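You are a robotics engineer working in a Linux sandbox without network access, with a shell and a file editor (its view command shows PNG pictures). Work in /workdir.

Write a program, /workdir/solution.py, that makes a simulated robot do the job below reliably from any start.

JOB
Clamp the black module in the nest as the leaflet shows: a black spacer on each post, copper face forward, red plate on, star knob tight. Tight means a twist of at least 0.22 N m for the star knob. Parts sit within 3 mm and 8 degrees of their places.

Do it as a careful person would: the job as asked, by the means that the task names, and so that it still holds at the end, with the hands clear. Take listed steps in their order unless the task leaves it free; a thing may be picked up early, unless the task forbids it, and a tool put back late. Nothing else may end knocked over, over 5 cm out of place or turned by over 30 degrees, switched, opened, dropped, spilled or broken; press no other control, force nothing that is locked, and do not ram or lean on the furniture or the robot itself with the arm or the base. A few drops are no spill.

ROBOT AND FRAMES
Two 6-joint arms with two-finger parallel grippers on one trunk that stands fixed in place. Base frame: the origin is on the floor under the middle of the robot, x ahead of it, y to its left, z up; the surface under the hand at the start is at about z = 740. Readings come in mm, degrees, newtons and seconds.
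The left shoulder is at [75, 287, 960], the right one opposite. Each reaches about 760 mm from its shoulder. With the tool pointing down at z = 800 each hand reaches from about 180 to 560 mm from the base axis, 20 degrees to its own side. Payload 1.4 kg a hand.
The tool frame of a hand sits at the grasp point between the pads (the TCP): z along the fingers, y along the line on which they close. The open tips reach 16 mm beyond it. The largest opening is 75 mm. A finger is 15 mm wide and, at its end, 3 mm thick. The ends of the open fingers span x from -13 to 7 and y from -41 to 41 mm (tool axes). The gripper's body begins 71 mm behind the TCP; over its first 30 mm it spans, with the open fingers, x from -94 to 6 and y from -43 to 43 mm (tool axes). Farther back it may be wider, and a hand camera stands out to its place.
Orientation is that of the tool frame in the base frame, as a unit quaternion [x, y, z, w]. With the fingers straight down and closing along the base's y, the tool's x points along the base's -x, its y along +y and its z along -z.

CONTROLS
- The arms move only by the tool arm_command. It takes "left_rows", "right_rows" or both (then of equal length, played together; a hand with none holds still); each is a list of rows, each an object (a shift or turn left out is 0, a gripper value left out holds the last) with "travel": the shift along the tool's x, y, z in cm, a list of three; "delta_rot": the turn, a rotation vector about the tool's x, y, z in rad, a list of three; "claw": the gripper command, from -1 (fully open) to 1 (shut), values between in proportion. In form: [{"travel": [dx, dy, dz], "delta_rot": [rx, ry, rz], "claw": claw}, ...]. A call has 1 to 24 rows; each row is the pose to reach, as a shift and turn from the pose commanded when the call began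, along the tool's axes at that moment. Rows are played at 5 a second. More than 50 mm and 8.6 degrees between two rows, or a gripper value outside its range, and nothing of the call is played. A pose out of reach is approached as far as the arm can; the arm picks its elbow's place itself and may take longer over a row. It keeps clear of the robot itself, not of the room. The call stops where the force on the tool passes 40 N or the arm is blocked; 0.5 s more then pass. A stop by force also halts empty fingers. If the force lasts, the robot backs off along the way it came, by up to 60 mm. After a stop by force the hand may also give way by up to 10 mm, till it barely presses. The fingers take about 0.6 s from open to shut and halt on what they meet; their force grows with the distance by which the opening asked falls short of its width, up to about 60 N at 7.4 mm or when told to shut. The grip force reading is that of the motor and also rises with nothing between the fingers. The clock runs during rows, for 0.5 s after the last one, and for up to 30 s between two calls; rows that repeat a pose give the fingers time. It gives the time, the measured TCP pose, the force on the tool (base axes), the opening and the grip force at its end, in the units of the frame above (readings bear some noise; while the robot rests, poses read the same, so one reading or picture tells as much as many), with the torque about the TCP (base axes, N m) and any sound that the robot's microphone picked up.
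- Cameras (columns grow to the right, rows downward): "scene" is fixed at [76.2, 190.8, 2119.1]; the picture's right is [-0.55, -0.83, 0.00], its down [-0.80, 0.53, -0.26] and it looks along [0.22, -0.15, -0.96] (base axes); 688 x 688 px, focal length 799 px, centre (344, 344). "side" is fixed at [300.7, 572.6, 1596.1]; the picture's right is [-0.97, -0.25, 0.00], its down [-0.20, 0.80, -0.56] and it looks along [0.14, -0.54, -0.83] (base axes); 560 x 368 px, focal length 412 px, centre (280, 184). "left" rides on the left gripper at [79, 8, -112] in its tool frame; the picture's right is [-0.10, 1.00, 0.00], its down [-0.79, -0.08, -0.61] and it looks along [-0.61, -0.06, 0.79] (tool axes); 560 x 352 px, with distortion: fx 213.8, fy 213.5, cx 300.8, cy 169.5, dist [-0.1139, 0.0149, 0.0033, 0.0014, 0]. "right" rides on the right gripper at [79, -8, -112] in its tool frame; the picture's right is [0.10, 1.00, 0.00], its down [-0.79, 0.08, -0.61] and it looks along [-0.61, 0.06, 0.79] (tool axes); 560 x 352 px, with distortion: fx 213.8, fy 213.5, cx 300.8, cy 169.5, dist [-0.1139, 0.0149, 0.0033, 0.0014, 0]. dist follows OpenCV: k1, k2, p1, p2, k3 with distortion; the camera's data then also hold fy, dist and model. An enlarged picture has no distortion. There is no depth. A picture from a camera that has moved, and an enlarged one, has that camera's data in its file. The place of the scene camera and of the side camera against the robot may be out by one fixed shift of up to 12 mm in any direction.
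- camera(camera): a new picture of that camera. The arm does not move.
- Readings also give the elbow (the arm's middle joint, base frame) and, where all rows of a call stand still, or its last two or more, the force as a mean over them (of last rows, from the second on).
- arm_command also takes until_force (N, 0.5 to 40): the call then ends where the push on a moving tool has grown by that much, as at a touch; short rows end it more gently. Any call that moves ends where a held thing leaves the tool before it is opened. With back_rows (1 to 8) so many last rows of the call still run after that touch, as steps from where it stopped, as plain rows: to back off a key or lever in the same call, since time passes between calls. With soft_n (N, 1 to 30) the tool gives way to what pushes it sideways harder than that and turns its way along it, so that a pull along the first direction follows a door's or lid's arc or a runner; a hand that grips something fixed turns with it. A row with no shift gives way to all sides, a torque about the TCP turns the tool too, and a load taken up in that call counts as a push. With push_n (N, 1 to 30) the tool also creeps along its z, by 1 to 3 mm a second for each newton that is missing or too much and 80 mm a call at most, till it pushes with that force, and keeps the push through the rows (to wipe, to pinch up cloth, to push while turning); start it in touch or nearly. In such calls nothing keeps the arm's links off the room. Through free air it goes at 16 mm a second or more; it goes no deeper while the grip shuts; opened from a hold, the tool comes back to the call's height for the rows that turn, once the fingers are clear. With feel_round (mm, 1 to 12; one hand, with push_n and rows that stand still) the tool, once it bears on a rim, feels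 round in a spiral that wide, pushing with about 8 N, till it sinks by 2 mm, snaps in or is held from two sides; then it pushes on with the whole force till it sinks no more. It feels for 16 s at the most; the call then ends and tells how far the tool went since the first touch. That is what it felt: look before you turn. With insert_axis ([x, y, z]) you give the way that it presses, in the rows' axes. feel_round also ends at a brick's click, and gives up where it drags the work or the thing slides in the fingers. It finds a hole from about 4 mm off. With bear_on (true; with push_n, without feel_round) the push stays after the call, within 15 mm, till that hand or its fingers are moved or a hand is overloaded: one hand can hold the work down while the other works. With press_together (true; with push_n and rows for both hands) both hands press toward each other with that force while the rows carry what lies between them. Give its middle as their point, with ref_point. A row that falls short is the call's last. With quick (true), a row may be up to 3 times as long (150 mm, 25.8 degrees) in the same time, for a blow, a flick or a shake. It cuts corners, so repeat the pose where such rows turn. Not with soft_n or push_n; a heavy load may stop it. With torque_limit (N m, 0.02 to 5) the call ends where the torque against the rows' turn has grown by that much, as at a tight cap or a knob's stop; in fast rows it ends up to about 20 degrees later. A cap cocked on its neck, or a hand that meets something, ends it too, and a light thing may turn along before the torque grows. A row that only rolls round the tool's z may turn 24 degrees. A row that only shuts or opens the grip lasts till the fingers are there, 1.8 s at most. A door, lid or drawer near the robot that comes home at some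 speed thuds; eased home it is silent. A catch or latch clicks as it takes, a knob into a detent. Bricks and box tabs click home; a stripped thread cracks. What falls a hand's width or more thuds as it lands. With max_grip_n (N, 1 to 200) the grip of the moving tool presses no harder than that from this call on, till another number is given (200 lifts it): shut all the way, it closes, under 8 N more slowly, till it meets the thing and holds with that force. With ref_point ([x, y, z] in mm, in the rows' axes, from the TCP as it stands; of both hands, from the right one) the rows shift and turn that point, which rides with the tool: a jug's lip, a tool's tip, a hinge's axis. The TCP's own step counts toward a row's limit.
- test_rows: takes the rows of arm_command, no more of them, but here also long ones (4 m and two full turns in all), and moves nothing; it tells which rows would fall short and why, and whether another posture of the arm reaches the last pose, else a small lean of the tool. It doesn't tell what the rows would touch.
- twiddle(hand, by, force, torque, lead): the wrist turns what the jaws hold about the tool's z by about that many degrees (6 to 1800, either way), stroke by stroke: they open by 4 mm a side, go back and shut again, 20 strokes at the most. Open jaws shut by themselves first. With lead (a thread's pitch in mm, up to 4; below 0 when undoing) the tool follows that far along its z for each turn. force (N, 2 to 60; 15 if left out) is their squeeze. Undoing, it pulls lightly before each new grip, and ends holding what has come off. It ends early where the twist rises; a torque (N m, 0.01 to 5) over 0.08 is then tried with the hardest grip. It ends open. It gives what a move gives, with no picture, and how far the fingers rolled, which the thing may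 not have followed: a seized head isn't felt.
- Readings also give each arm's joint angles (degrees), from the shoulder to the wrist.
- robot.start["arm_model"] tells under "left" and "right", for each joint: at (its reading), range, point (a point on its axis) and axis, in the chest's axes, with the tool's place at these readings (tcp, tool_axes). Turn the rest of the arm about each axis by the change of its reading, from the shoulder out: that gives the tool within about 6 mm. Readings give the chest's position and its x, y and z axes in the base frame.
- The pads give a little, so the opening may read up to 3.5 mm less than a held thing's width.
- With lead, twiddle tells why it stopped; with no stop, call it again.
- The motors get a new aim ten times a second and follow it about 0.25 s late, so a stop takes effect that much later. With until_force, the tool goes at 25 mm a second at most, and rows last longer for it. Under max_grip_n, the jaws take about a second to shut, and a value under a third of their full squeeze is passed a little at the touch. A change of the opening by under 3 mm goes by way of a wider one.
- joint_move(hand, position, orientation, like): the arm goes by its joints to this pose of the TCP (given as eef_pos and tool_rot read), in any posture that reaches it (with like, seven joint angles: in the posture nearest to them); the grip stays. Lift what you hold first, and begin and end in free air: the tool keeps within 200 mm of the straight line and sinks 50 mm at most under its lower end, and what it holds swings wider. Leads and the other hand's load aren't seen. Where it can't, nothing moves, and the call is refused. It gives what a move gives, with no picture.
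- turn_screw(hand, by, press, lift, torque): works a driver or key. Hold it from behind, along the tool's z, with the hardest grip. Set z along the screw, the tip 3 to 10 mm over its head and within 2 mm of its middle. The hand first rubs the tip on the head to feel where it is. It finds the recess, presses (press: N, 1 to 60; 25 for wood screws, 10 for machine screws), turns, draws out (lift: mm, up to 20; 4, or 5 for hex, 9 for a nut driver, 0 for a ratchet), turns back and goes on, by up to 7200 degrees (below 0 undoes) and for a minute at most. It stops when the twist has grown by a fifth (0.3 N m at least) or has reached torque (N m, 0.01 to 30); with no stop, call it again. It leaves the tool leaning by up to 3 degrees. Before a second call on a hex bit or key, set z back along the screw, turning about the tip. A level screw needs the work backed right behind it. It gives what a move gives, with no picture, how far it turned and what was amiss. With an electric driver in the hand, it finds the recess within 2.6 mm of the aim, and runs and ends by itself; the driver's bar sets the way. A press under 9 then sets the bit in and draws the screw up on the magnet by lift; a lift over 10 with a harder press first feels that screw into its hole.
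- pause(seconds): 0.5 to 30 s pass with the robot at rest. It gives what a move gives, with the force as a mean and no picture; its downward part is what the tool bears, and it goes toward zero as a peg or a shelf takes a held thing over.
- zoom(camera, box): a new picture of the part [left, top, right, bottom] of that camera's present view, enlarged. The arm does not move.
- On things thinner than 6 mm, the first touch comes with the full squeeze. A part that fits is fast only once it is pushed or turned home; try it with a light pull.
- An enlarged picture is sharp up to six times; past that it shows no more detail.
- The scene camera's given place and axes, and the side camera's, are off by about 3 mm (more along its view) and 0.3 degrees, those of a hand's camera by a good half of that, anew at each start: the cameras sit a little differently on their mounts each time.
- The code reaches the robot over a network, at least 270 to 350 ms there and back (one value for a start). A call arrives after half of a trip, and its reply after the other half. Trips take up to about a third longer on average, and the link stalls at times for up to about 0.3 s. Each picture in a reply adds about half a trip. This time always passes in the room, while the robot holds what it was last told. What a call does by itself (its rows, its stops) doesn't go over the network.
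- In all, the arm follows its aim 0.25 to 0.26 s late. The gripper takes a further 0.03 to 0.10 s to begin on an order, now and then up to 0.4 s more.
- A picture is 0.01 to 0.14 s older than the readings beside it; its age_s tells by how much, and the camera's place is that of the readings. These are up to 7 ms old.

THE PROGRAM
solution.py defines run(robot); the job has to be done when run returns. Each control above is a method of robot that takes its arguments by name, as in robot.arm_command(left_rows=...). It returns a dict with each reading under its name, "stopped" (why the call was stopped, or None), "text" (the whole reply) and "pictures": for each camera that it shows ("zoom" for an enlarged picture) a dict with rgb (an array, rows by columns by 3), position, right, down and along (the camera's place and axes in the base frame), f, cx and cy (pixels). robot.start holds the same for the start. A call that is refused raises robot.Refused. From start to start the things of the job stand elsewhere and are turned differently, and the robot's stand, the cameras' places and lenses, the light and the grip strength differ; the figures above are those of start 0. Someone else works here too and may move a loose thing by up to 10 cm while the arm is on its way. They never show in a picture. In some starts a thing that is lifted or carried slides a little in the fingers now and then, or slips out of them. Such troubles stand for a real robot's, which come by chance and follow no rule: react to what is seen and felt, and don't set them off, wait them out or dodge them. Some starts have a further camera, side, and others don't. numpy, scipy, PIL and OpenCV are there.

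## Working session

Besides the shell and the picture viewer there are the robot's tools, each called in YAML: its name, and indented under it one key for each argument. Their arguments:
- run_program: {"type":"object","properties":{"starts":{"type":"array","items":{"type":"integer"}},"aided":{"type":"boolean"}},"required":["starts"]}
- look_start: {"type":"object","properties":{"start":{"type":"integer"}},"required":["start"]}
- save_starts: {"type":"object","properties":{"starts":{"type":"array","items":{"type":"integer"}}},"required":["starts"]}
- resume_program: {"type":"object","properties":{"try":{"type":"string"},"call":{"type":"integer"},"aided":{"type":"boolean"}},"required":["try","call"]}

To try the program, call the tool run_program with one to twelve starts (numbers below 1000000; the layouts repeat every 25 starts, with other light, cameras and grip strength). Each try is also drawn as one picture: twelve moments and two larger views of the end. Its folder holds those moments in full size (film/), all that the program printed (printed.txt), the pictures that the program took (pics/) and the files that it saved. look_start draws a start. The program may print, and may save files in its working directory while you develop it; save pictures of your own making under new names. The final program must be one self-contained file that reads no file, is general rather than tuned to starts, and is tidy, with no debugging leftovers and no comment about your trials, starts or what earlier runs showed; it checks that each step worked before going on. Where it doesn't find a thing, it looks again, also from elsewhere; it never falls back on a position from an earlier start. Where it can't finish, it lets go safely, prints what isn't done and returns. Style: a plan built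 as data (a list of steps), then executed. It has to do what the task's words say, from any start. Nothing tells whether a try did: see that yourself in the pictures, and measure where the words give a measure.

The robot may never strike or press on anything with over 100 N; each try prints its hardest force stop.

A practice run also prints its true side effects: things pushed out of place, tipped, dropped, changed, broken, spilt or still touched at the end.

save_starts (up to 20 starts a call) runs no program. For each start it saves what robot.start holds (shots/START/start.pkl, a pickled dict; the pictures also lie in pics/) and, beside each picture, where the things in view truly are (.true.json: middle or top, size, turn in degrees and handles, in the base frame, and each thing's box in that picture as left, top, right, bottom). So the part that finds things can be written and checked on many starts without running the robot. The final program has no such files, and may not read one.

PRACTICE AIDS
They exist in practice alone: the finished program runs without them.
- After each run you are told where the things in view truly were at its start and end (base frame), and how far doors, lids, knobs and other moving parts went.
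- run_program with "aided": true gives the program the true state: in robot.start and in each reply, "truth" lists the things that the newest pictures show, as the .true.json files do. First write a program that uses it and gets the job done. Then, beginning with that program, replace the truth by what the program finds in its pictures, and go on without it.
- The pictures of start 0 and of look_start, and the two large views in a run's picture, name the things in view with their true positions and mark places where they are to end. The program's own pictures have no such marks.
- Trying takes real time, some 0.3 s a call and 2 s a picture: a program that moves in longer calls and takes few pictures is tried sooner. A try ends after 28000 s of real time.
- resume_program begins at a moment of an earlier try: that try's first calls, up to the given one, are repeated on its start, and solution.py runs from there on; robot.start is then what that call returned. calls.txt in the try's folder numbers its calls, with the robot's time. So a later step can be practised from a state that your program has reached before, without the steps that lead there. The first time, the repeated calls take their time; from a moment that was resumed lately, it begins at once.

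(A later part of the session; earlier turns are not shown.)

run_program:
  starts: [75,78,86,87,88,89,102,104]

```text
start 75: the program ran to its end; ended at 1186 s after 506 calls; force stops 0; side effects: none; picture: runs/027_start75/film.png
truly, at the start (base frame, mm): sample module middle [440.0, -178.0, 761.0], turned -173.0 degrees; clamp plate middle [491.0, -267.0, 750.0], turned 170.0 degrees; nest spacer middle [478.0, 379.0, 748.0], turned 25.0 degrees; nest spacer middle [421.0, 319.0, 748.0], turned 32.0 degrees; nest spacer middle [454.0, 30.0, 748.0], turned 23.0 degrees; nest spacer middle [446.0, 175.0, 748.0], turned -136.0 degrees; star knob middle [445.0, -104.0, 757.0], turned -23.0 degrees; long sleeve middle [498.0, -675.0, 773.0], turned -90.0 degrees; long sleeve middle [563.0, -675.0, 773.0], turned -90.0 degrees
truly, at the end (base frame, mm): sample module middle [534.0, 27.0, 771.0], turned -90.0 degrees; clamp plate middle [554.0, 27.0, 802.0], turned -90.0 degrees; nest spacer middle [524.0, 92.0, 784.0], turned -8.0 degrees; nest spacer middle [582.0, 92.0, 784.0], turned 10.0 degrees; nest spacer middle [582.0, -38.0, 784.0], turned 17.0 degrees; nest spacer middle [524.0, -38.0, 784.0], turned -157.0 degrees; star knob middle [571.0, 27.0, 815.0], turned -21.0 degrees; long sleeve middle [498.0, -675.0, 773.0], turned -90.0 degrees
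Trouble (put the module in its pocket, copper face forward): let go on purpose
Trouble (put the red plate on): let go on purpose
Trouble (set the star knob on the stud): the knob is not where it was seen
Trouble (set the star knob on the stud): let go on purpose
The module is clamped and the knob is tight.

start 78: the program ran to its end; ended at 1159 s after 521 calls; force stops 0; side effects: none; picture: runs/027_start78/film.png
truly, at the start (base frame, mm): sample module middle [339.0, -299.0, 761.0], turned -109.0 degrees; clamp plate middle [485.0, -368.0, 750.0], turned 69.0 degrees; nest spacer middle [317.0, -129.0, 748.0], turned -82.0 degrees; nest spacer middle [417.0, 126.0, 748.0], turned 121.0 degrees; nest spacer middle [489.0, 247.0, 748.0], turned 35.0 degrees; nest spacer middle [338.0, 124.0, 748.0], turned 149.0 degrees; star knob middle [343.0, -210.0, 757.0], turned -21.0 degrees; electronic load middle [383.0, 670.0, 799.0], turned -90.0 degrees; nest leaflet middle [636.0, -32.0, 873.0], turned -90.0 degrees
truly, at the end (base frame, mm): sample module middle [436.0, -74.0, 771.0], turned -90.0 degrees; clamp plate middle [454.0, -74.0, 802.0], turned -90.0 degrees; nest spacer middle [482.0, -8.0, 784.0], turned -77.0 degrees; nest spacer middle [424.0, -8.0, 784.0], turned 100.0 degrees; nest spacer middle [424.0, -138.0, 784.0], turned -3.0 degrees; nest spacer middle [482.0, -138.0, 784.0], turned 104.0 degrees; star knob middle [471.0, -73.0, 815.0], turned -78.0 degrees; electronic load middle [383.0, 670.0, 799.0], turned -90.0 degrees; long sleeve middle [398.0, -775.0, 773.0], turned -90.0 degrees
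Trouble (put the module in its pocket, copper face forward): the right arm stopped in row 6 (right hand): the held thing left the tool; the commanded pose is now the measured one
Trouble (put the module in its pocket, copper face forward): let go on purpose
Trouble (put the red plate on): let go on purpose
Trouble (set the star knob on the stud): the knob is not where it was seen
Trouble (set the star knob on the stud): let go on purpose
The module is clamped and the knob is tight.

start 86: the program ran to its end; ended at 1055 s after 295 calls; force stops 0; side effects: cn module on the floor; picture: runs/027_start86/film.png
truly, at the start (base frame, mm): sample module middle [346.0, 185.0, 761.0], turned 98.0 degrees; clamp plate middle [463.0, -219.0, 750.0], turned 172.0 degrees; nest spacer middle [380.0, 77.0, 748.0], turned -75.0 degrees; nest spacer middle [401.0, 128.0, 748.0], turned -120.0 degrees; nest spacer middle [475.0, 195.0, 748.0], turned -28.0 degrees; nest spacer middle [567.0, 314.0, 748.0], turned 97.0 degrees; star knob middle [383.0, -107.0, 757.0], turned 17.0 degrees
truly, at the end (base frame, mm): sample module middle [88.0, 171.0, 21.0], turned -4.0 degrees; clamp plate middle [463.0, -219.0, 750.0], turned 172.0 degrees; nest spacer middle [532.0, -38.0, 784.0], turned -93.0 degrees; nest spacer middle [474.0, 92.0, 784.0], turned -130.0 degrees; nest spacer middle [532.0, 92.0, 784.0], turned -46.0 degrees; nest spacer middle [474.0, -38.0, 784.0], turned 52.0 degrees; star knob middle [383.0, -107.0, 757.0], turned 17.0 degrees; electronic load middle [433.0, 770.0, 799.0], turned -90.0 degrees
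Trouble (put the module in its pocket, copper face forward): let go on purpose
Trouble (put the module in its pocket, copper face forward): no module is to be seen
Trouble (put the module in its pocket, copper face forward): no module is to be seen
Trouble (put the module in its pocket, copper face forward): the module is not where it was seen
Trouble (put the module in its pocket, copper face forward): no module is to be seen
Trouble (put the module in its pocket, copper face forward): no module is to be seen
Not done: put the module in its pocket, copper face forward; put the red plate on; set the star knob on the stud; tighten the star knob; check the plate and take the hands clear

start 87: the program ran to its end; ended at 905 s after 393 calls; force stops 0; side effects: none; picture: runs/027_start87/film.png
truly, at the start (base frame, mm): sample module middle [445.0, 130.0, 761.0], turned -145.0 degrees; clamp plate middle [443.0, -274.0, 750.0], turned 13.0 degrees; nest spacer middle [522.0, 97.0, 748.0], turned 27.0 degrees; nest spacer middle [374.0, 276.0, 748.0], turned -166.0 degrees; nest spacer middle [323.0, 178.0, 748.0], turned -13.0 degrees; nest spacer middle [412.0, 56.0, 748.0], turned 109.0 degrees; star knob middle [420.0, -154.0, 757.0], turned 63.0 degrees; nest leaflet middle [683.0, -39.0, 873.0], turned -91.0 degrees
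truly, at the end (base frame, mm): sample module middle [485.0, -73.0, 771.0], turned -90.0 degrees; clamp plate middle [503.0, -74.0, 802.0], turned -90.0 degrees; nest spacer middle [532.0, -8.0, 784.0], turned 26.0 degrees; nest spacer middle [474.0, -138.0, 784.0], turned 161.0 degrees; nest spacer middle [474.0, -8.0, 784.0], turned -156.0 degrees; nest spacer middle [532.0, -138.0, 784.0], turned 66.0 degrees; star knob middle [521.0, -73.0, 815.0], turned 33.0 degrees; electronic load middle [433.0, 670.0, 799.0], turned -90.0 degrees
Trouble (put the module in its pocket, copper face forward): let go on purpose
Trouble (put the red plate on): let go on purpose
Trouble (set the star knob on the stud): let go on purpose
The module is clamped and the knob is tight.

start 88: the program ran to its end; ended at 1248 s after 512 calls; force stops 0; side effects: none; picture: runs/027_start88/film.png
truly, at the start (base frame, mm): sample module middle [330.0, -59.0, 761.0], turned -132.0 degrees; clamp plate middle [540.0, -279.0, 750.0], turned 76.0 degrees; nest spacer middle [597.0, 293.0, 748.0], turned 143.0 degrees; nest spacer middle [347.0, 212.0, 748.0], turned -140.0 degrees; nest spacer middle [356.0, 151.0, 748.0], turned 127.0 degrees; nest spacer middle [307.0, 53.0, 748.0], turned -30.0 degrees; star knob middle [430.0, -209.0, 757.0], turned -124.0 degrees; long sleeve middle [398.0, -675.0, 773.0], turned -90.0 degrees; long sleeve middle [463.0, -675.0, 773.0], turned -90.0 degrees; nest leaflet middle [626.0, 37.0, 873.0], turned -92.0 degrees
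truly, at the end (base frame, mm): sample module middle [435.0, 27.0, 771.0], turned -90.0 degrees; clamp plate middle [454.0, 26.0, 802.0], turned -90.0 degrees; nest spacer middle [424.0, -38.0, 784.0], turned 154.0 degrees; nest spacer middle [482.0, -38.0, 784.0], turned -168.0 degrees; nest spacer middle [424.0, 92.0, 784.0], turned 59.0 degrees; nest spacer middle [482.0, 92.0, 784.0], turned -14.0 degrees; star knob middle [471.0, 27.0, 815.0], turned -162.0 degrees; long sleeve middle [398.0, -675.0, 773.0], turned -90.0 degrees; electronic load middle [383.0, 770.0, 799.0], turned -90.0 degrees; long sleeve middle [463.0, -675.0, 773.0], turned -90.0 degrees
Trouble (put a spacer on post 4): the spacer is not where it was seen
Trouble (put the module in its pocket, copper face forward): let go on purpose
Trouble (put the red plate on): let go on purpose
Trouble (set the star knob on the stud): let go on purpose
The module is clamped and the knob is tight.

start 89: the program ran to its end; ended at 950 s after 427 calls; force stops 0; side effects: none; picture: runs/027_start89/film.png
truly, at the start (base frame, mm): sample module middle [493.0, -83.0, 761.0], turned 121.0 degrees; clamp plate middle [469.0, -217.0, 750.0], turned 154.0 degrees; nest spacer middle [572.0, 398.0, 748.0], turned 91.0 degrees; nest spacer middle [429.0, 377.0, 748.0], turned -40.0 degrees; nest spacer middle [459.0, 124.0, 748.0], turned -87.0 degrees; nest spacer middle [445.0, 256.0, 748.0], turned 106.0 degrees; star knob middle [415.0, 9.0, 757.0], turned 24.0 degrees; long sleeve middle [498.0, -625.0, 773.0], turned -90.0 degrees; long sleeve middle [563.0, -625.0, 773.0], turned -90.0 degrees
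truly, at the end (base frame, mm): sample module middle [535.0, 77.0, 771.0], turned -90.0 degrees; clamp plate middle [553.0, 78.0, 802.0], turned -90.0 degrees; nest spacer middle [582.0, 142.0, 784.0], turned 58.0 degrees; nest spacer middle [524.0, 143.0, 784.0], turned -63.0 degrees; nest spacer middle [524.0, 12.0, 784.0], turned -103.0 degrees; star knob middle [571.0, 77.0, 815.0], turned 5.0 degrees; long sleeve middle [498.0, -625.0, 773.0], turned -90.0 degrees
Trouble (put the module in its pocket, copper face forward): let go on purpose
Trouble (put the red plate on): let go on purpose
Trouble (set the star knob on the stud): let go on purpose
The module is clamped and the knob is tight.

start 102: the program ran to its end; ended at 1010 s after 432 calls; force stops 0; side effects: none; picture: runs/027_start102/film.png
truly, at the start (base frame, mm): sample module middle [345.0, 41.0, 761.0], turned -64.0 degrees; clamp plate middle [390.0, -362.0, 750.0], turned 172.0 degrees; nest spacer middle [539.0, 304.0, 748.0], turned 141.0 degrees; nest spacer middle [413.0, 312.0, 748.0], turned 64.0 degrees; nest spacer middle [577.0, 197.0, 748.0], turned -168.0 degrees; nest spacer middle [350.0, 137.0, 748.0], turned 156.0 degrees; star knob middle [328.0, -213.0, 757.0], turned 170.0 degrees; nest leaflet middle [643.0, -71.0, 873.0], turned -87.0 degrees
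truly, at the end (base frame, mm): sample module middle [435.0, -73.0, 771.0], turned -90.0 degrees; clamp plate middle [452.0, -72.0, 802.0], turned -90.0 degrees; nest spacer middle [424.0, -8.0, 784.0], turned 102.0 degrees; nest spacer middle [482.0, -138.0, 784.0], turned 7.0 degrees; nest spacer middle [424.0, -137.0, 784.0], turned -162.0 degrees; nest spacer middle [482.0, -8.0, 784.0], turned 131.0 degrees; star knob middle [471.0, -73.0, 815.0], turned 108.0 degrees; electronic load middle [383.0, 670.0, 799.0], turned -90.0 degrees; long sleeve middle [398.0, -775.0, 773.0], turned -90.0 degrees
Trouble (put the module in its pocket, copper face forward): let go on purpose
Trouble (put the red plate on): let go on purpose
Trouble (set the star knob on the stud): let go on purpose
Trouble (set the star knob on the stud): the knob is not where it was seen
The module is clamped and the knob is tight.

start 104: the program ran to its end; ended at 890 s after 419 calls; force stops 0; side effects: none; picture: runs/027_start104/film.png
truly, at the start (base frame, mm): sample module middle [368.0, -59.0, 761.0], turned -29.0 degrees; clamp plate middle [418.0, -438.0, 750.0], turned 146.0 degrees; nest spacer middle [469.0, 32.0, 748.0], turned 170.0 degrees; nest spacer middle [337.0, 156.0, 748.0], turned -6.0 degrees; nest spacer middle [447.0, -297.0, 748.0], turned 179.0 degrees; nest spacer middle [512.0, 22.0, 748.0], turned 76.0 degrees; star knob middle [361.0, -227.0, 757.0], turned -92.0 degrees; electronic load middle [433.0, 620.0, 799.0], turned -90.0 degrees; long sleeve middle [448.0, -825.0, 773.0], turned -90.0 degrees
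truly, at the end (base frame, mm): sample module middle [485.0, -123.0, 771.0], turned -90.0 degrees; clamp plate middle [503.0, -122.0, 802.0], turned -90.0 degrees; nest spacer middle [474.0, -58.0, 784.0], turned -177.0 degrees; nest spacer middle [532.0, -58.0, 784.0], turned -36.0 degrees; nest spacer middle [532.0, -188.0, 784.0], turned -166.0 degrees; nest spacer middle [474.0, -188.0, 784.0], turned 70.0 degrees; star knob middle [370.0, -213.0, 758.0], turned -60.0 degrees; electronic load middle [433.0, 620.0, 799.0], turned -90.0 degrees
Trouble (put the module in its pocket, copper face forward): let go on purpose
Trouble (put the red plate on): let go on purpose
Trouble (set the star knob on the stud): let go on purpose
Trouble (set the star knob on the stud): no knob is to be seen
Trouble (set the star knob on the stud): no knob is to be seen
Trouble (set the star knob on the stud): no knob is to be seen
Trouble (set the star knob on the stud): no knob is to be seen
Trouble (set the star knob on the stud): no knob is to be seen
Not done: set the star knob on the stud; tighten the star knob; check the plate and take the hands clear
```

```bash
cd /workdir && ls && wc -l src/*.py && cat src/40_arm.py
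```

```text
build.py
dev
pics
runs
shots
solution.py
src
start0
   93 src/10_geometry.py
   72 src/20_shapes.py
  117 src/25_parts.py
  191 src/30_vision.py
  264 src/40_arm.py
  236 src/50_bench.py
  167 src/60_planner.py
  419 src/70_skills.py
   44 src/80_plan.py
 1603 total


# ---------------------------------------------------------------- cameras and arms

JOINTS, AXES = [0, 1, 3, 4, 5, 6], [2, 1, 1, 1, 0, 2]
FRICTION = np.array([0.19, 0.75, 0.42, 0.32, 0.31, 0.27]) * DEG
STIFFNESS = np.array([80.0, 80.0, 80.0, 11.0, 11.0, 11.0])
FLEX = np.array([0, 0.05, 0.2, 0.3, 0.6, 0]) * DEG
DOWN = np.diag([-1.0, 1.0, -1.0])
EMPTY = 3.0


def pointing(yaw, tilt):
    """Tool axes with the fingers down, leaning away from the hand's camera by tilt."""
    return rot([0, 0, yaw]) @ rot([0, -tilt, 0]) @ DOWN


def eased(count):
    """Fractions of a way that begin and end gently."""
    return (1 - np.cos(np.linspace(0, np.pi, count + 1)[1:])) / 2


class Camera:
    def __init__(self, robot, name):
        self.robot, self.name = robot, name
        picture = robot.start["pictures"][name]
        self.whole = View(picture)
        self.k1, self.k2 = np.asarray(picture.get("dist", (0, 0)))[:2]

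    def picture(self, points=None, T=None):
        """A view enlarged to hold the points, for a camera at pose T; with no points, all of it."""
        size = self.whole.size
        middle, half = size / 2, size / 2
        if points is not None:
            local = apply(inv(self.whole.T if T is None else T), points)
            flat = np.clip(local[:, :2] / np.maximum(local[:, 2:], 10), -1.5, 1.5)
            square = (flat ** 2).sum(1, keepdims=True)
            pixels = self.whole.centre + self.whole.f * flat * (1 + self.k1 * square + self.k2 * square ** 2)
            half = size / 2 * np.clip((np.ptp(pixels, axis=0) / size).max(), 1 / 6, 1)
            middle = np.clip((pixels.min(0) + pixels.max(0)) / 2, half, size - half)
        corners = np.r_[middle - half, middle + half].round().astype(int).tolist()
        return View(self.robot.zoom(camera=self.name, box=corners)["pictures"]["zoom"])


class Chain:
    """Closed-form kinematics of an arm, from the robot's description of it."""

    def __init__(self, model, chest):
        point, axis = np.array(model["point"])[JOINTS] + chest, np.array(model["axis"])[JOINTS]
        tool = pose(Rotation.from_matrix(np.transpose(model["tool_axes"])).as_matrix(), np.add(model["tcp"], chest))
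        wrist = point[4] + axis[4] * ((point[5] - point[4]) @ axis[4])
        self.base = np.r_[point[0, :2], point[1, 2]]
        self.offset = norm(np.cross(point[1] - self.base, axis[1]))
        self.links = np.linalg.norm(np.cross(np.diff(np.r_[point[1:4], [wrist]], axis=0), axis[1]), axis=1)
        self.links[2] = norm(np.cross(point[3] - wrist, axis[4]))
        self.wrist = apply(inv(tool), wrist)
        now = self.joints(tool)
        sense = np.sign([frame[:3, k] @ way for frame, k, way in zip(self.frames(now), AXES, axis)])
        room = (np.array(model["range"]) - np.array(model["at"])[:, None])[JOINTS] * DEG
        self.range = np.sort(now[:, None] + sense[:, None] * room, axis=1)

    def joints(self, T):
        """Joint angles for tool poses (any leading shape); a straight elbow where out of reach."""
        x, z = T[..., :3, 0], T[..., :3, 2]
        wrist = T[..., :3, :3] @ self.wrist + T[..., :3, 3] - self.base
        turn = np.arctan2(wrist[..., 1], wrist[..., 0])
        side = np.stack([-np.sin(turn), np.cos(turn), 0 * turn], -1)
        hand = np.arctan2(z[..., 0] * np.cos(turn) + z[..., 1] * np.sin(turn), z[..., 2]) % (2 * np.pi)
        upper, fore, last = self.links
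        out = np.hypot(wrist[..., 0], wrist[..., 1]) - self.offset - last * np.sin(hand)
        up = wrist[..., 2] - last * np.cos(hand)
        span = out ** 2 + up ** 2
        elbow = np.arccos(np.clip((span - upper ** 2 - fore ** 2) / (2 * upper * fore), -1, 1))
        shoulder = np.arctan2(out, up) - np.arctan2(fore * np.sin(elbow), upper + fore * np.cos(elbow))
        pivot = np.cross(side, z)
        roll = np.arctan2((np.cross(pivot, x) * z).sum(-1), (pivot * x).sum(-1))
        swing = -np.arcsin(np.clip((z * side).sum(-1), -1, 1))
        return np.stack([turn, shoulder, elbow, hand - shoulder - elbow, swing, roll], -1)

    def frames(self, q):
        """The frame after each joint; the last one is the tool's."""
        steps = [self.base, (self.offset, 0, 0)] + [(0, 0, length) for length in self.links] + [(0, 0, 0)]
        frames = [np.eye(4)]
        for step, axis, angle in zip(steps, np.eye(3)[AXES], q):
            frames.append(frames[-1] @ pose(rot(axis * angle), step))
        return frames[1:] + [frames[-1] @ shift(*-self.wrist)]

    def tool(self, q):
        return self.frames(q)[-1]

    def load(self, q):
        """The torque of the arm's weight about each joint, in N m."""
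        frames = self.frames(q)
        weights = [(2, 12.0, frames[2][:3, 3]), (3, 8.0, frames[3][:3, 3]), (4, 6.0, frames[4][:3, 3]),
                   (5, 7.0, apply(frames[6], (-40, 0, -95)))]
        torque = np.zeros(6)
        for joint, axis in ((1, 1), (2, 1), (3, 1), (4, 0)):
            lever = sum(weight * (at - frames[joint][:3, 3]) for beyond, weight, at in weights if beyond > joint)
            torque[joint] = (lever[0] * frames[joint][1, axis] - lever[1] * frames[joint][0, axis]) / 1000
        return torque

    def slack(self, q):
        """Degrees to the nearest limit of any joint or to a straight elbow."""
        limits = np.minimum(q - self.range[:, 0], self.range[:, 1] - q).min(-1)
        return np.minimum(limits, q[..., 2] - 14 * DEG) / DEG


class Arm:
    """One arm, steered by where its tool truly is rather than by where it is read."""

    def __init__(self, robot, name):
        self.robot, self.name = robot, name
        self.chain = Chain(robot.start["arm_model"][name], np.array(robot.start["chest position"]))
        self.camera = Camera(robot, name)
        self.errors = np.r_[np.zeros(9), FLEX]
        self.sightings, self.failed_at = [], []
        self.held, self.grip, self.first_grip, self.shut = None, np.eye(4), np.eye(4), False
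        self.read(robot.start)
        self.forget_command()
        self.given_mount = inv(self.chain.tool(self.q)) @ self.camera.whole.T
        self.mount = self.given_mount

    def read(self, reply):
        rotation = Rotation.from_quat(reply[self.name + "_tool_rot"]).as_matrix()
        self.q = self.chain.joints(pose(rotation, reply[self.name + "_eef_pos"]))
        self.gap = float(reply[self.name + "_finger_gap"])
        self.force, self.moment = np.array(reply[self.name + "_wrist_force"]), np.array(reply[self.name + "_moment"])

    def forget_command(self):
        """Takes the readings for the command, which is only roughly right until the next jump."""
        self.command, self.asked, self.command_known = self.q.copy(), self.chain.tool(self.q), False

    def truly(self, q, errors=None):
        """The tool's true pose at these readings; errors are a shift, joint offsets and flex."""
        errors = self.errors if errors is None else errors
        return shift(*errors[:3]) @ self.chain.tool(q + errors[3:9] + errors[9:] * self.chain.load(q))

    @property
    def T(self):
        return self.truly(self.q)

    def roughly(self, T):
        """Readings for many true poses, with the flex of a middling posture."""
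        return self.chain.joints(shift(*-self.errors[:3]) @ T) - self.errors[3:9] - self.errors[9:] * (0, 9, 4, 0, 0, 0)

    def readings(self, T):
        q = self.roughly(T)
        return q + self.errors[9:] * ((0, 9, 4, 0, 0, 0) - self.chain.load(q))

    def calibrate(self):
        """Fits the arm's errors to its sightings: readings, each with the camera's true pose."""
        usual, sigma = np.r_[np.zeros(9), FLEX], np.r_[10, 10, 10, np.full(6, 2 * DEG), FLEX * 0.6 + 1e-6]

        def misses(scaled):
            errors = usual + scaled * sigma
            off = [between(self.truly(q, errors), T @ inv(self.mount)) / spread(1, 0.3) for q, T in self.sightings]
            return np.concatenate(off + [scaled])

        self.errors = usual + sigma * least_squares(misses, (self.errors - usual) / sigma, loss="soft_l1", f_scale=2).x

    def look(self, points=None):
        view = self.camera.picture(points, self.T @ self.mount)
        self.q = self.chain.joints(view.given @ inv(self.given_mount))
        view.T = self.T @ self.mount
        return view

    def bearing(self, command):
        """The tool pose to ask for, so that the held part's weight draws the soft joints to this command."""
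        if self.held is not None:
            frames = self.chain.frames(command)
            middle, weight = (frames[-1] @ self.grip)[:3, 3], (0, 0, -self.held.kind.weight)
            torque = [np.cross(middle - F[:3, 3], weight) @ F[:3, axis] / 1000 for F, axis in zip(frames, AXES)]
            command = command - torque / STIFFNESS
        return self.chain.tool(command)

    def play(self, commands, gaps=None, **options):
        """Runs through these joint commands and openings."""
        gaps = [None] * len(commands) if gaps is None else np.broadcast_to(gaps, len(commands))
        steps, last = [], self.command
        for command, gap in zip(commands, gaps):
            way = between(self.chain.tool(last), self.chain.tool(command))
            count = 1 + int(max(norm(way[:3]) / 36, norm(way[3:]) / (7.4 * DEG)))
            steps += [(last + (command - last) * (i + 1) / count, gap) for i in range(count)]
            last = command
        for first in range(0, len(steps), 24):
            rows = []
            for command, gap in steps[first:first + 24]:
                way = between(self.asked, self.bearing(command))
                rows.append({"travel": (way[:3] / 10).tolist(), "delta_rot": way[3:].tolist()})
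                if gap is not None:
                    rows[-1]["claw"], self.shut = float(np.clip(1 - gap / 37.5, -1, 1)), gap == 0
            reply = self.robot.arm_command(**{self.name + "_rows": rows}, **options)
            self.read(reply)
            self.command, self.asked = command, self.bearing(command)
            if reply["stopped"]:
                self.forget_command()
                raise Trouble(f"the {self.name} arm {reply['stopped']}")
            if "out of reach" in reply["text"]:
                short = norm(between(self.chain.tool(self.q), self.asked)[:3])
                note("SHORT", short)
                self.forget_command()
                if short > 20:
                    raise Trouble(f"the {self.name} arm falls short of its aim")
            if self.held is not None and self.gap < EMPTY:
                raise Trouble(f"the {self.held.kind.name} has slipped out")

    def jump(self, q):
        """Goes by the joints to these readings, which also settles what is commanded."""
        T = self.chain.tool(q)
        self.read(self.robot.joint_move(hand=self.name, position=T[:3, 3].tolist(),
                                        orientation=Rotation.from_matrix(T[:3, :3]).as_quat().tolist()))
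        self.command, self.asked, self.command_known = q, T, True

    def leading(self, path):
        """Commands that run ahead of a path of readings by the joints' friction."""
        lead, at, commands = self.command - self.q, self.q, []
        short = np.abs(np.subtract(path, at)).max(0) < 2 * DEG
        proven = np.clip(lead, -2.5 * FRICTION, 2.5 * FRICTION) * short
        for q in path:
            moves, way = np.abs(q - at) > 0.06 * DEG, np.sign(q - at)
            lead = np.where(moves, way * np.where(proven * way > 0.8 * FRICTION, proven * way, FRICTION), lead)
            at = np.where(moves, q, at)
            commands.append(at + lead)
        return commands

    def follow(self, poses, gaps=None, **options):
        self.play(self.leading([self.readings(T) for T in poses]), gaps, **options)

    def line(self, goal, step=15.0, gap=None):
        """Moves the tool straight to a true pose, at about step mm a row."""
        start = self.T
        way = between(start, goal)
        count = 1 + int(max(norm(way[:3]) / step, norm(way[3:]) / (5 * DEG)) + 0.7)
        self.follow([start @ nudge(way * part) for part in eased(count)], gap)

    def reach(self, goal, tolerance, step=8.0):
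        for _ in range(2):
            if norm(self.T[:3, 3] - goal[:3, 3]) > tolerance:
                self.line(goal, step)

    def trim(self, point, goal):
        """Brings a point of the tool over its goal with the wrist alone, shaking off its friction."""
        def misses(q):
            T = self.truly(q)
            return np.r_[(apply(T, point) - apply(goal, point))[:2], rotvec(T[:3, :3] @ goal[:3, :3].T)[2] / DEG]

        command, shake = self.q.copy(), np.r_[0, 0, 0, 1.8 * FRICTION[3:]]
        for _ in range(3):
            now = misses(self.q)
            if norm(now) < 0.7:
                return
            slopes = np.transpose([(misses(self.q + 1e-4 * np.eye(6)[i]) - now) / 1e-4 for i in (3, 4, 5)])
            command = command - np.r_[0, 0, 0, np.linalg.solve(slopes, now)]
            self.play([command + shake * size for size in (1, -0.9, 0.8, -0.7, 0.6, -0.5, 0.4, -0.3, 0)])

    def wiggle(self, size):
        """Circles with the wrist about what is commanded, in a spiral of up to size degrees."""
        phase = np.arange(1, 21) * np.pi / 3.5
        swing = np.c_[np.zeros((20, 3)), np.cos(phase), np.sin(phase), 1.5 * np.sin(phase * 0.6)]
        self.play(list(self.command + swing * np.linspace(0.5, 1, 20)[:, None] * size * DEG) + [self.command])

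    def open(self, gap):
        """Opens the fingers after taking all push off them."""
        self.play([self.q] * 4, [None, (self.gap + gap) / 2, gap, gap])
```

```bash
cd /workdir && cat src/70_skills.py src/80_plan.py
```

```text
# ---------------------------------------------------------------- skills

HOLD_SIGMA = spread((1.5, 0.6, 1.5), (0.4, 0.8, 0.4))
PECKS = [(0, 0), (0, 0), (1.8, 0), (-1.8, 0), (0, 1.8), (0, -1.8)]
TIGHT, GUARD = 0.55, 0.9


class Worker:
    def __init__(self, robot):
        self.robot, self.bench = robot, Bench()
        self.arms = [Arm(robot, name) for name in ("left", "right")]
        self.cameras = [Camera(robot, name) for name in ("scene", "side") if name in robot.start["pictures"]]
        self.busy, self.searches = None, 0

    # ---- moving

    def nearest_arm(self, point):
        """The arm to send to a point; the working one is spared a change for a small gain."""
        return min(self.arms, key=lambda arm: norm(point - arm.chain.base) - 50 * (arm is self.busy))

    def park(self):
        """Draws the working arm back beside its shoulder, out of the other's way and the cameras' view."""
        arm = self.busy
        if arm is not None:
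            turn = np.sign(arm.chain.base[1]) * 65 * DEG
            self.travel(arm, pose(pointing(turn, 0), arm.chain.base + 215 * np.array([np.cos(turn), np.sin(turn), 0])))
        self.busy = None

    def rise(self, arm):
        lowest = apply(arm.T, hand_points(0))[:, 2].min()
        if arm.held is not None:
            lowest = min(lowest, arm.held.kind.heights(arm.T @ arm.grip).min())
        tops = [thing.kind.heights(thing.T).max() for thing in self.bench.things
                if thing.kind in (KNOB, MODULE) and thing is not arm.held]
        clear = max([CARRY_Z] + [top + 12 for top in tops])
        if lowest < clear - 3:
            arm.line(shift(z=clear - lowest) @ arm.T, 18)

    def travel(self, arm, goal, gap=None):
        if self.busy is not arm:
            self.park()
        self.busy = arm
        arm.play(arm.leading(route(self.bench, arm, goal, arm.gap if gap is None else gap)), gap)
        if not arm.command_known:
            with suppress(self.robot.Refused):
                arm.jump(arm.readings(goal))

    # ---- looking

    def in_the_way(self, arm, *but):
        """All that a hand's camera may see besides the given things."""
        scene = [(fingers(arm.gap, UNKNOWN, 1.0), arm.T)] + self.bench.scene(arm.held, *but)
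        if arm.held is not None and arm.held not in but:
            scene.append((arm.held.kind.solids, arm.T @ arm.grip))
        return scene

    def survey_from(self, arm):
        self.bench.survey(arm.look(), arm.look, [(fingers(arm.gap, UNKNOWN, 6.0), arm.T)])

    def survey_room(self, camera):
        self.park()
        self.bench.survey(camera.picture(), camera.picture)

    def overlook(self, arm, target, rank=0):
        """Brings a hand's camera to one of the places from which it looks down on a point."""
        options = viewpoints(self.bench, arm, target)
        if not len(options):
            raise Trouble("no place to look from")
        eyes = (options @ arm.mount)[:, :3, 3] - target
        order = np.argsort(np.hypot(*eyes[:, :2].T) - eyes[:, 2] + 40 * np.abs(arm.roughly(options)[:, 5]))
        self.travel(arm, options[order[rank * len(order) // 3]], 60)

    def search(self):
        """Looks for the parts that are not accounted for, from one place after another."""
        def hand_survey(target):
            arm = self.nearest_arm(target)
            self.overlook(arm, target, self.searches % 3)
            self.survey_from(arm)

        bench = self.bench
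        looks = [(hand_survey, np.r_[bench.fallen[kind][:2], TABLE_Z]) for kind in bench.missing() if kind in bench.fallen]
        if not looks and self.busy is not None:
            looks.append((self.survey_from, self.busy))
        looks.append((self.survey_room, self.cameras[0]))
        looks += [(hand_survey, apply(bench.nest.T, (x, -50, 0))) for x in (-280, -90, 90, 280)]
        for look, where in looks:
            if bench.missing():
                try:
                    look(where)
                except Trouble as trouble:
                    print(f"While searching: {trouble}")
        self.searches += bool(bench.fallen)
        for kind in bench.missing():
            bench.fallen.setdefault(kind, bench.nest.T[:3, 3])

    def calibrate(self, arm):
        """Learns where the arm and its fingers truly are, from views of the nest in unlike postures."""
        nest = self.bench.nest
        options = viewpoints(self.bench, arm, apply(nest.T, (0, 0, 25)))
        postures, tried, views = arm.roughly(options), [], []
        while len(arm.sightings) < 5 and len(tried) < min(9, len(options)):
            apart = np.linalg.norm(postures[:, None] - postures[tried], axis=2).min(1) if tried else arm.chain.slack(postures)
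            tried.append(apart.argmax())
            self.travel(arm, options[tried[-1]], 60)
            doubt = 20 if len(arm.sightings) > 1 else 45
            view = arm.look(np.r_[nest.cage(doubt / 2), apply(arm.T, [(0, -45, 0), (0, 45, 0)])])
            others = self.in_the_way(arm)[:1]
            guesses = [shift(*view.T[:3, 2] * deeper) @ nest.T @ upright(0, 0, 0, yaw * DEG)
                       for deeper in (-doubt / 2, 0, doubt / 2) for yaw in (-4, 0, 4)]
            found = sweep(view, NEST.solids, guesses, others, int(doubt * view.f / 200))
            fit = Fit([view], NEST.solids, found, spread(20, 4), others, reaches=(16, 10, 6, 3, 3))
            if fit.share > 0.55 and fit.count > 60:
                arm.sightings.append((arm.q.copy(), nest.T @ inv(fit.T) @ view.T))
                arm.calibrate()
            view.T = arm.mount
            views.append(view)
        if len(arm.sightings) < 3:
            raise Trouble(f"the {arm.name} hand's camera does not find the nest")
        if views:
            arm.mount = inv(Fit(views, fingers(arm.gap), np.eye(4), spread(2, 0.001), reaches=(8, 5, 3)).T) @ arm.mount
            arm.calibrate()

    def sight(self, arm, thing, T, reach):
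        """Where the hand's camera sees a loose thing that should lie within reach of pose T."""
        view, kind = arm.look(thing.cage(reach + 4, T)), thing.kind
        others, yaws = self.in_the_way(arm, thing), [-6, 0, 6] if kind.period else [0]
        if reach > 8:
            whole = view.inside(view.project(apply(T, kind.corners))).all()
            fit, agrees = self.bench.locate(view, kind, T, yaws, reach, others, trust=1.15 if whole else 2)
        else:
            tilt = 3 if tilt_of(T @ inv(kind.rest(T))) > DEG else 0.5
            fit = Fit([view], kind.solids, T, spread(2, (tilt, tilt, 1 if kind.period else 0.01)), others,
                      (20, 10, 5, 3, 3), kind.footing(T))
            if fit.share < 0.8:
                fit = max(fit, self.bench.match(view, kind, T, yaws, reach, others), key=lambda fit: fit.merit)
            agrees = 1.0 if fit.share > 0.8 else agreement(view, kind.solids, fit.T, others)
        note("sight", [(round(fit.share, 2), fit.count, round(agrees, 2))])
        if fit.share < 0.55 or fit.count < 20 or agrees < (0.78 if reach > 8 else 0.6):
            self.bench.lose(thing, T)
            raise Trouble(f"the {kind.name} is not where it was seen")
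        return kind.levelled(fit.T)

    def sight_nest(self, arm, T, doubt, view=None):
        """Refines the nest's pose as the hand's camera sees it, by its own edges and the parts on its posts."""
        nest = self.bench.nest
        view = view or arm.look(nest.cage(0, T))
        on_posts = [thing for thing in self.bench.things if thing.fixed and thing.kind in (SPACER, PLATE)]
        solids = NEST.solids + [solid.moved(inv(nest.T) @ thing.T) for thing in on_posts for solid in thing.kind.solids]
        others = [(part, T @ inv(nest.T) @ at) for part, at in self.bench.scene(arm.held, nest, *on_posts)]
        others += self.in_the_way(arm, *[thing for thing in self.bench.things if thing is not arm.held])
        fit = Fit([view], solids, T, spread(doubt, 0.4), others, reaches=(8, 5, 3, 2) if doubt < 2 else (14, 8, 5, 3, 2))
        return fit.T if fit.share > 0.5 else T

    def sight_held(self, arm):
        """Measures how the part sits in the fingers, in which it may have slid or swung."""
        thing, guess = arm.held, arm.T @ arm.grip
        view, solids, others = arm.look(thing.cage(6, guess)), thing.kind.solids, self.in_the_way(arm, thing)
        fit = Fit([view], solids, guess, HOLD_SIGMA, others, (22, 12, 6, 3, 3), arm.T)
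        if fit.share < 0.95:
            slides = [arm.T @ nudge([0, 0, out, 0, swing * DEG, 0]) @ arm.grip for out in (0, 6) for swing in range(-24, 25, 6)]
            found = sweep(view, solids, slides, others, int(view.f / 16))
            wide = Fit([view], solids, guess, HOLD_SIGMA * (4, 1.5, 4, 2, 12, 2), others, (16, 10, 6, 3, 3), arm.T, found)
            if wide.share > fit.share + 0.05 and wide.count > 0.8 * fit.count:
                fit = wide
        if fit.share < 0.4:
            raise Trouble(f"the {thing.kind.name} does not sit well in the fingers")
        arm.grip = inv(arm.T) @ fit.T

    def confirm(self, arm, thing):
        """Checks that a part stands at its place in the nest, from a second and third side if need be."""
        nest, kind = self.bench.nest, thing.kind
        for rank in range(3):
            if rank:
                self.overlook(arm, thing.T[:3, 3], rank - 1)
            view = arm.look(np.r_[nest.cage(0), thing.cage(0)])
            moved = self.sight_nest(arm, nest.T, 3, view) @ inv(nest.T)
            others = self.in_the_way(arm)[:1] + [(solids, moved @ T) for solids, T in self.bench.scene(thing)]
            fits = [Fit([view], kind.solids, moved @ thing.T @ upright(0, 0, 0, yaw * DEG), spread(1.5, (1, 1, 3)), others)
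                    for yaw in (range(0, 60, 10) if kind is KNOB else [0])]
            fit = max(fits, key=lambda fit: fit.count * fit.share)
            off = fit.T[:3, 3] - (moved @ thing.T)[:3, 3]
            note("confirm", off, fit.share, fit.count, agreement(view, kind.solids, fit.T, others))
            if fit.share > 0.55 and norm(off) < 2.5 and agreement(view, kind.solids, fit.T, others) > 0.75:
                return
        raise Trouble(f"the {kind.name} is not seen at its place")

    def keep(self, arm, thing):
        """Counts a part as in its place only if it is seen there."""
        try:
            self.confirm(arm, thing)
        except Trouble:
            self.bench.lose(thing, thing.T)
            raise

    # ---- handling

    def pick(self, transfer):
        """Grips a part and lifts it; False if it turned out to lie otherwise, so that the grip must be chosen anew."""
        arm, thing, grip = transfer.arm, transfer.thing, transfer.grip
        kind, gap = thing.kind, transfer.width + OPENING
        self.travel(arm, shift(z=CARRY_Z - TABLE_Z) @ thing.T @ grip, min(gap + 20, 75))
        seen = self.sight(arm, thing, thing.T, 30)
        change, thing.T = between(thing.T, kind.settled(seen)), kind.settled(seen)
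        if norm(change[:3]) > 8 or norm(change[3:]) > 12 * DEG:
            return False
        rest = kind.rest(seen)
        over = kind.heights(rest).max() + 6 - apply(rest @ grip, FINGER)[:, 2].min()
        arm.line(seen @ shift(*rest[2, :3] * over) @ grip, gap=gap)
        seen = self.sight(arm, thing, seen, 8)
        arm.line(seen @ shift(*rest[2, :3] * 2) @ grip, 8)
        arm.reach(seen @ grip, 1.0)
        seen = self.sight(arm, thing, seen, 5)
        arm.reach(seen @ grip, 2.5)
        off = between(arm.T, seen @ grip)
        if norm(off[:3]) > 7:
            raise Trouble(f"the fingers do not get round the {kind.name}")
        arm.play([arm.command] * 5, [gap - 5, transfer.width, 0, 0, 0])
        note("shut", off / [1, 1, 1, DEG, DEG, DEG], arm.gap)
        if abs(arm.gap - transfer.width + 1) > 4.5:
            raise Trouble(f"the fingers closed to {arm.gap:.0f} mm on the {kind.name}")
        arm.held = thing
        arm.grip = arm.first_grip = nudge(off * (1, 0, 1, 0, 1, 0)) @ inv(grip)
        self.rise(arm)
        return True

    def let_go(self, arm):
        arm.held = None
        arm.open(min(arm.gap + OPENING + 1.5, 75))
        self.rise(arm)

    def set_down(self, arm, goal):
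        """Lowers the held part at a free pose until the table holds it back, and lets go."""
        tool = goal @ inv(arm.first_grip)
        self.travel(arm, shift(z=CARRY_Z - TABLE_Z) @ tool)
        arm.line(shift(z=14) @ tool)
        for depth in range(2, 20, 5):
            arm.line(shift(z=-depth) @ tool, 4)
            note("setting", depth, arm.T[2, 3] - tool[2, 3], arm.force)
            if arm.T[2, 3] - tool[2, 3] > 3 - depth:
                break
        arm.held.T = goal
        self.let_go(arm)

    def fetch(self, kind, goal):
        """Takes a loose part into a hand that can bring it to its goal."""
        for _ in range(10):
            if not self.bench.loose(kind):
                raise Trouble(f"no {kind.name} is to be seen")
            transfer = choose(self.bench, self.arms, self.bench.loose(kind), goal)
            if not np.isfinite(transfer.cost):
                self.bench.lose(transfer.thing, transfer.thing.T)
                raise Trouble(f"no grip brings the {kind.name} to its place")
            arm, tool = transfer.arm, transfer.thing.T @ transfer.grip
            note("transfer", kind.name, arm.name, transfer.final, round(np.arccos(-tool[2, 2]) / DEG), transfer.cost, transfer.thing.T[:3, 3], transfer.thing.T[2, :3] * 10)
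            try:
                picked = self.pick(transfer)
            except Trouble:
                arm.failed_at += [arm.roughly(tool)] * (arm.held is None)
                raise
            if picked and transfer.final:
                return transfer
            if picked:
                self.set_down(arm, transfer.goal)
        raise Trouble(f"the {kind.name} cannot be brought within reach")

    def insert(self, arm, place, entry):
        """Lowers the held part onto its place in the nest, which it first meets at the entry height above it."""
        nest, drift = self.bench.nest.T, np.zeros(2)

        def error():
            return (inv(nest) @ arm.T @ arm.grip - place)[:3, 3]

        def tool(x, y, height):
            return nest @ shift(x, y, height) @ place @ inv(arm.grip)

        def sink(aim, height):
            """Lowers the part without turning the hand; tells whether it got there."""
            arm.line(shift(*nest[:3, :3] @ (np.r_[aim, height] - error())) @ arm.T, 3.5)
            note("down", error(), arm.force)
            return error()[2] < max(height + 3.5, 3)

        def shaken_down(height):
            arm.wiggle(1.0)
            note("wiggled", error(), arm.force)
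            return error()[2] < max(height + 3.5, 3)

        self.travel(arm, tool(0, 0, max(CARRY_Z - (nest @ place)[2, 3], entry + 14)))
        for offset in np.array(PECKS):
            self.sight_held(arm)
            slid = between(arm.first_grip, arm.grip)
            if norm(slid[:3]) > 9 or norm(slid[3:]) > 8 * DEG:
                raise Trouble(f"the {arm.held.kind.name} has slid in the fingers")
            nest, aim = self.sight_nest(arm, nest, 4), offset - drift
            arm.reach(tool(*aim, entry + 6), 1.5)
            nest = self.sight_nest(arm, nest, 1.5)
            note("above", error(), aim)
            arm.trim(arm.grip[:3, 3], tool(*aim, entry + 6))
            note("trimmed", error() - (*aim, 0))
            height, going = entry - 7, sink(aim, entry - 7)
            if not going:
                drift = np.clip(drift + 0.5 * (error()[:2] - offset), -2, 2)
            while (going or shaken_down(height)) and height > -3:
                height = max(error()[2] - 11, -3)
                going = sink(offset, height)
            self.sight_held(arm)
            note("seen", error(), arm.force)
            if error()[2] < 3.5 and norm(error()[:2]) < 4.5:
                return
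            arm.line(shift(z=entry + 14 - error()[2]) @ arm.T, 8)
        raise Trouble(f"the {arm.held.kind.name} does not go down onto its place")

    def recover(self):
        """Brings the working hand up empty, with what it held set down where it came from."""
        arm = self.busy
        if arm is None:
            return
        if arm.held is not None and arm.gap < EMPTY:
            self.bench.lose(arm.held, arm.T @ arm.grip)
            arm.held = None
        if arm.held is not None:
            self.rise(arm)
            self.set_down(arm, arm.held.T)
        elif arm.shut and arm.gap > EMPTY:
            self.let_go(arm)
        else:
            self.rise(arm)
            arm.open(60)

    # ---- the steps of the job

    def prepare(self):
        """Parks both arms, finds the nest and the parts, and calibrates the arms."""
        for arm in self.arms:
            self.busy = arm
            self.park()
        for camera in self.cameras:
            if self.bench.nest is None:
                self.survey_room(camera)
        if self.bench.nest is None:
            raise Trouble("the nest is not to be seen")
        for arm in self.arms:
            self.calibrate(arm)

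    def put(self, kind, place, met_at, early=0.0):
        """Brings a part to its place in the nest, which it meets at one height; it may slide the last early mm."""
        bench = self.bench
        goal = bench.nest.T @ shift(*place)
        if kind in bench.missing() and kind in bench.fallen and norm((bench.fallen[kind] - goal[:3, 3])[:2]) < 40:
            bench.things.append(Thing(kind, goal, fixed=True))
            with suppress(Trouble):
                return self.keep(self.nearest_arm(goal[:3, 3]), bench.things[-1])
        if bench.missing():
            self.search()
        transfer = self.fetch(kind, shift(z=early) @ goal)
        arm, thing = transfer.arm, transfer.thing
        self.insert(arm, inv(bench.nest.T) @ transfer.goal, met_at - place[2] - early)
        thing.T, thing.fixed = shift(z=-early) @ transfer.goal, True
        self.let_go(arm)
        self.keep(arm, thing)

    def tighten(self):
        """Runs the knob down its stud, stroke by stroke, until the twist has risen to TIGHT."""
        knob = next(thing for thing in self.bench.things if thing.kind is KNOB)
        seat = self.bench.nest.T @ shift(*STUD, PLATE_TOP)
        options = {arm: stroke_costs(self.bench, arm, knob, seat) for arm in self.arms}
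        arm = min(options, key=lambda arm: options[arm].min())
        grip = GRIPS[KNOB].T[np.unravel_index(options[arm].argmin(), options[arm].shape)]
        height, gap = knob.T[2, 3] - seat[2, 3], 2 * KNOB.radius + OPENING

        def tool(turn, lift=0.0):
            return seat @ upright(0, 0, height + lift, -turn) @ grip

        def turned():
            return -yaw_of(inv(seat) @ arm.T @ inv(grip))

        def twist():
            return (arm.moment + np.cross(arm.T[:3, 3] - seat[:3, 3], arm.force) / 1000)[2]

        def arc(first, last, lift=0.0):
            return [tool(turn, lift) for turn in np.linspace(first, last, 2 + int(abs(last - first) / (6.8 * DEG)))[1:]]

        self.travel(arm, tool(0, 30), gap)
        seat = self.sight_nest(arm, self.bench.nest.T, 3) @ shift(*STUD, PLATE_TOP)
        arm.line(tool(0, 2), 6)
        arm.reach(tool(0), 1.5)
        arm.play([arm.command] * 3, [30, 0, 0])
        felt = 0.0
        for stroke in range(70):
            if abs(arm.gap - 37) > 6:
                raise Trouble(f"the fingers closed to {arm.gap:.0f} mm on the knob")
            marks = np.linspace(0, STROKE, 2 if height > 0 and felt < 0.3 else 4)
            for first, last in zip(marks, marks[1:]):
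                try:
                    arm.follow(arc(first, last, -4 if stroke % 12 < 2 else 0), torque_limit=GUARD)
                except Trouble:
                    arm.follow([tool(turned() + 3 * DEG)] * 2)
                    break
                note("twist", stroke, last / DEG, turned() / DEG, float(twist()), arm.gap, (inv(seat) @ arm.T @ inv(grip))[:3, 3] - (0, 0, height))
                if twist() > TIGHT:
                    break
            felt = twist()
            height = max(height - PITCH * turned() / (2 * np.pi), 0)
            knob.T = seat @ shift(z=height)
            if felt > TIGHT:
                break
            back = arm.leading([arm.readings(T) for T in arc(turned(), 0)])
            arm.play([arm.q] * 4 + back + back[-1:] * 3, [None, gap, gap, gap] + [gap] * len(back) + [30, 0, 0])
        else:
            raise Trouble("the knob does not become tight")
        self.let_go(arm)
        knob.T = self.bench.nest.T @ shift(*STUD, PLATE_TOP)
        self.confirm(arm, knob)

    def finish(self):
        """Checks the plate once more and takes the hands clear."""
        self.confirm(self.busy or self.arms[0], next(thing for thing in self.bench.things if thing.kind is PLATE))
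        self.park()


# ---------------------------------------------------------------- the plan

Step = namedtuple("Step", "text skill arguments")
ATTEMPTS = 6


def build_plan():
    return [Step("find the nest and calibrate the arms", Worker.prepare, ()),
            *[Step(f"put a spacer on post {n}", Worker.put, (SPACER, (*post, DECK), POST_TOP))
              for n, post in enumerate(POSTS, 1)],
            Step("put the module in its pocket, copper face forward", Worker.put, (MODULE, POCKET, DECK, 8)),
            Step("put the red plate on", Worker.put, (PLATE, (0, 0, DECK + SPACER.height), STUD_TOP)),
            Step("set the star knob on the stud", Worker.put, (KNOB, (*STUD, PLATE_TOP + THREAD_LENGTH), STUD_TOP)),
            Step("tighten the star knob", Worker.tighten, ()),
            Step("check the plate and take the hands clear", Worker.finish, ())]


def succeeds(robot, what, action, *arguments):
    try:
        action(*arguments)
    except (Trouble, robot.Refused) as trouble:
        print(f"Trouble ({what}): {trouble}")
        note("TROUBLE", what, trouble)
        return False
    return True


def run(robot):
    worker, plan = Worker(robot), build_plan()
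    for done, step in enumerate(plan):
        for _ in range(ATTEMPTS):
            note_step(worker, done)
            if succeeds(robot, step.text, step.skill, worker, *step.arguments):
                break
            for _ in range(3):
                if succeeds(robot, "free the hand", worker.recover):
                    break
        else:
            succeeds(robot, "take the hands clear", worker.park)
            print("Not done: " + "; ".join(step.text for step in plan[done:]))
            return
    print("The module is clamped and the knob is tight.")
```

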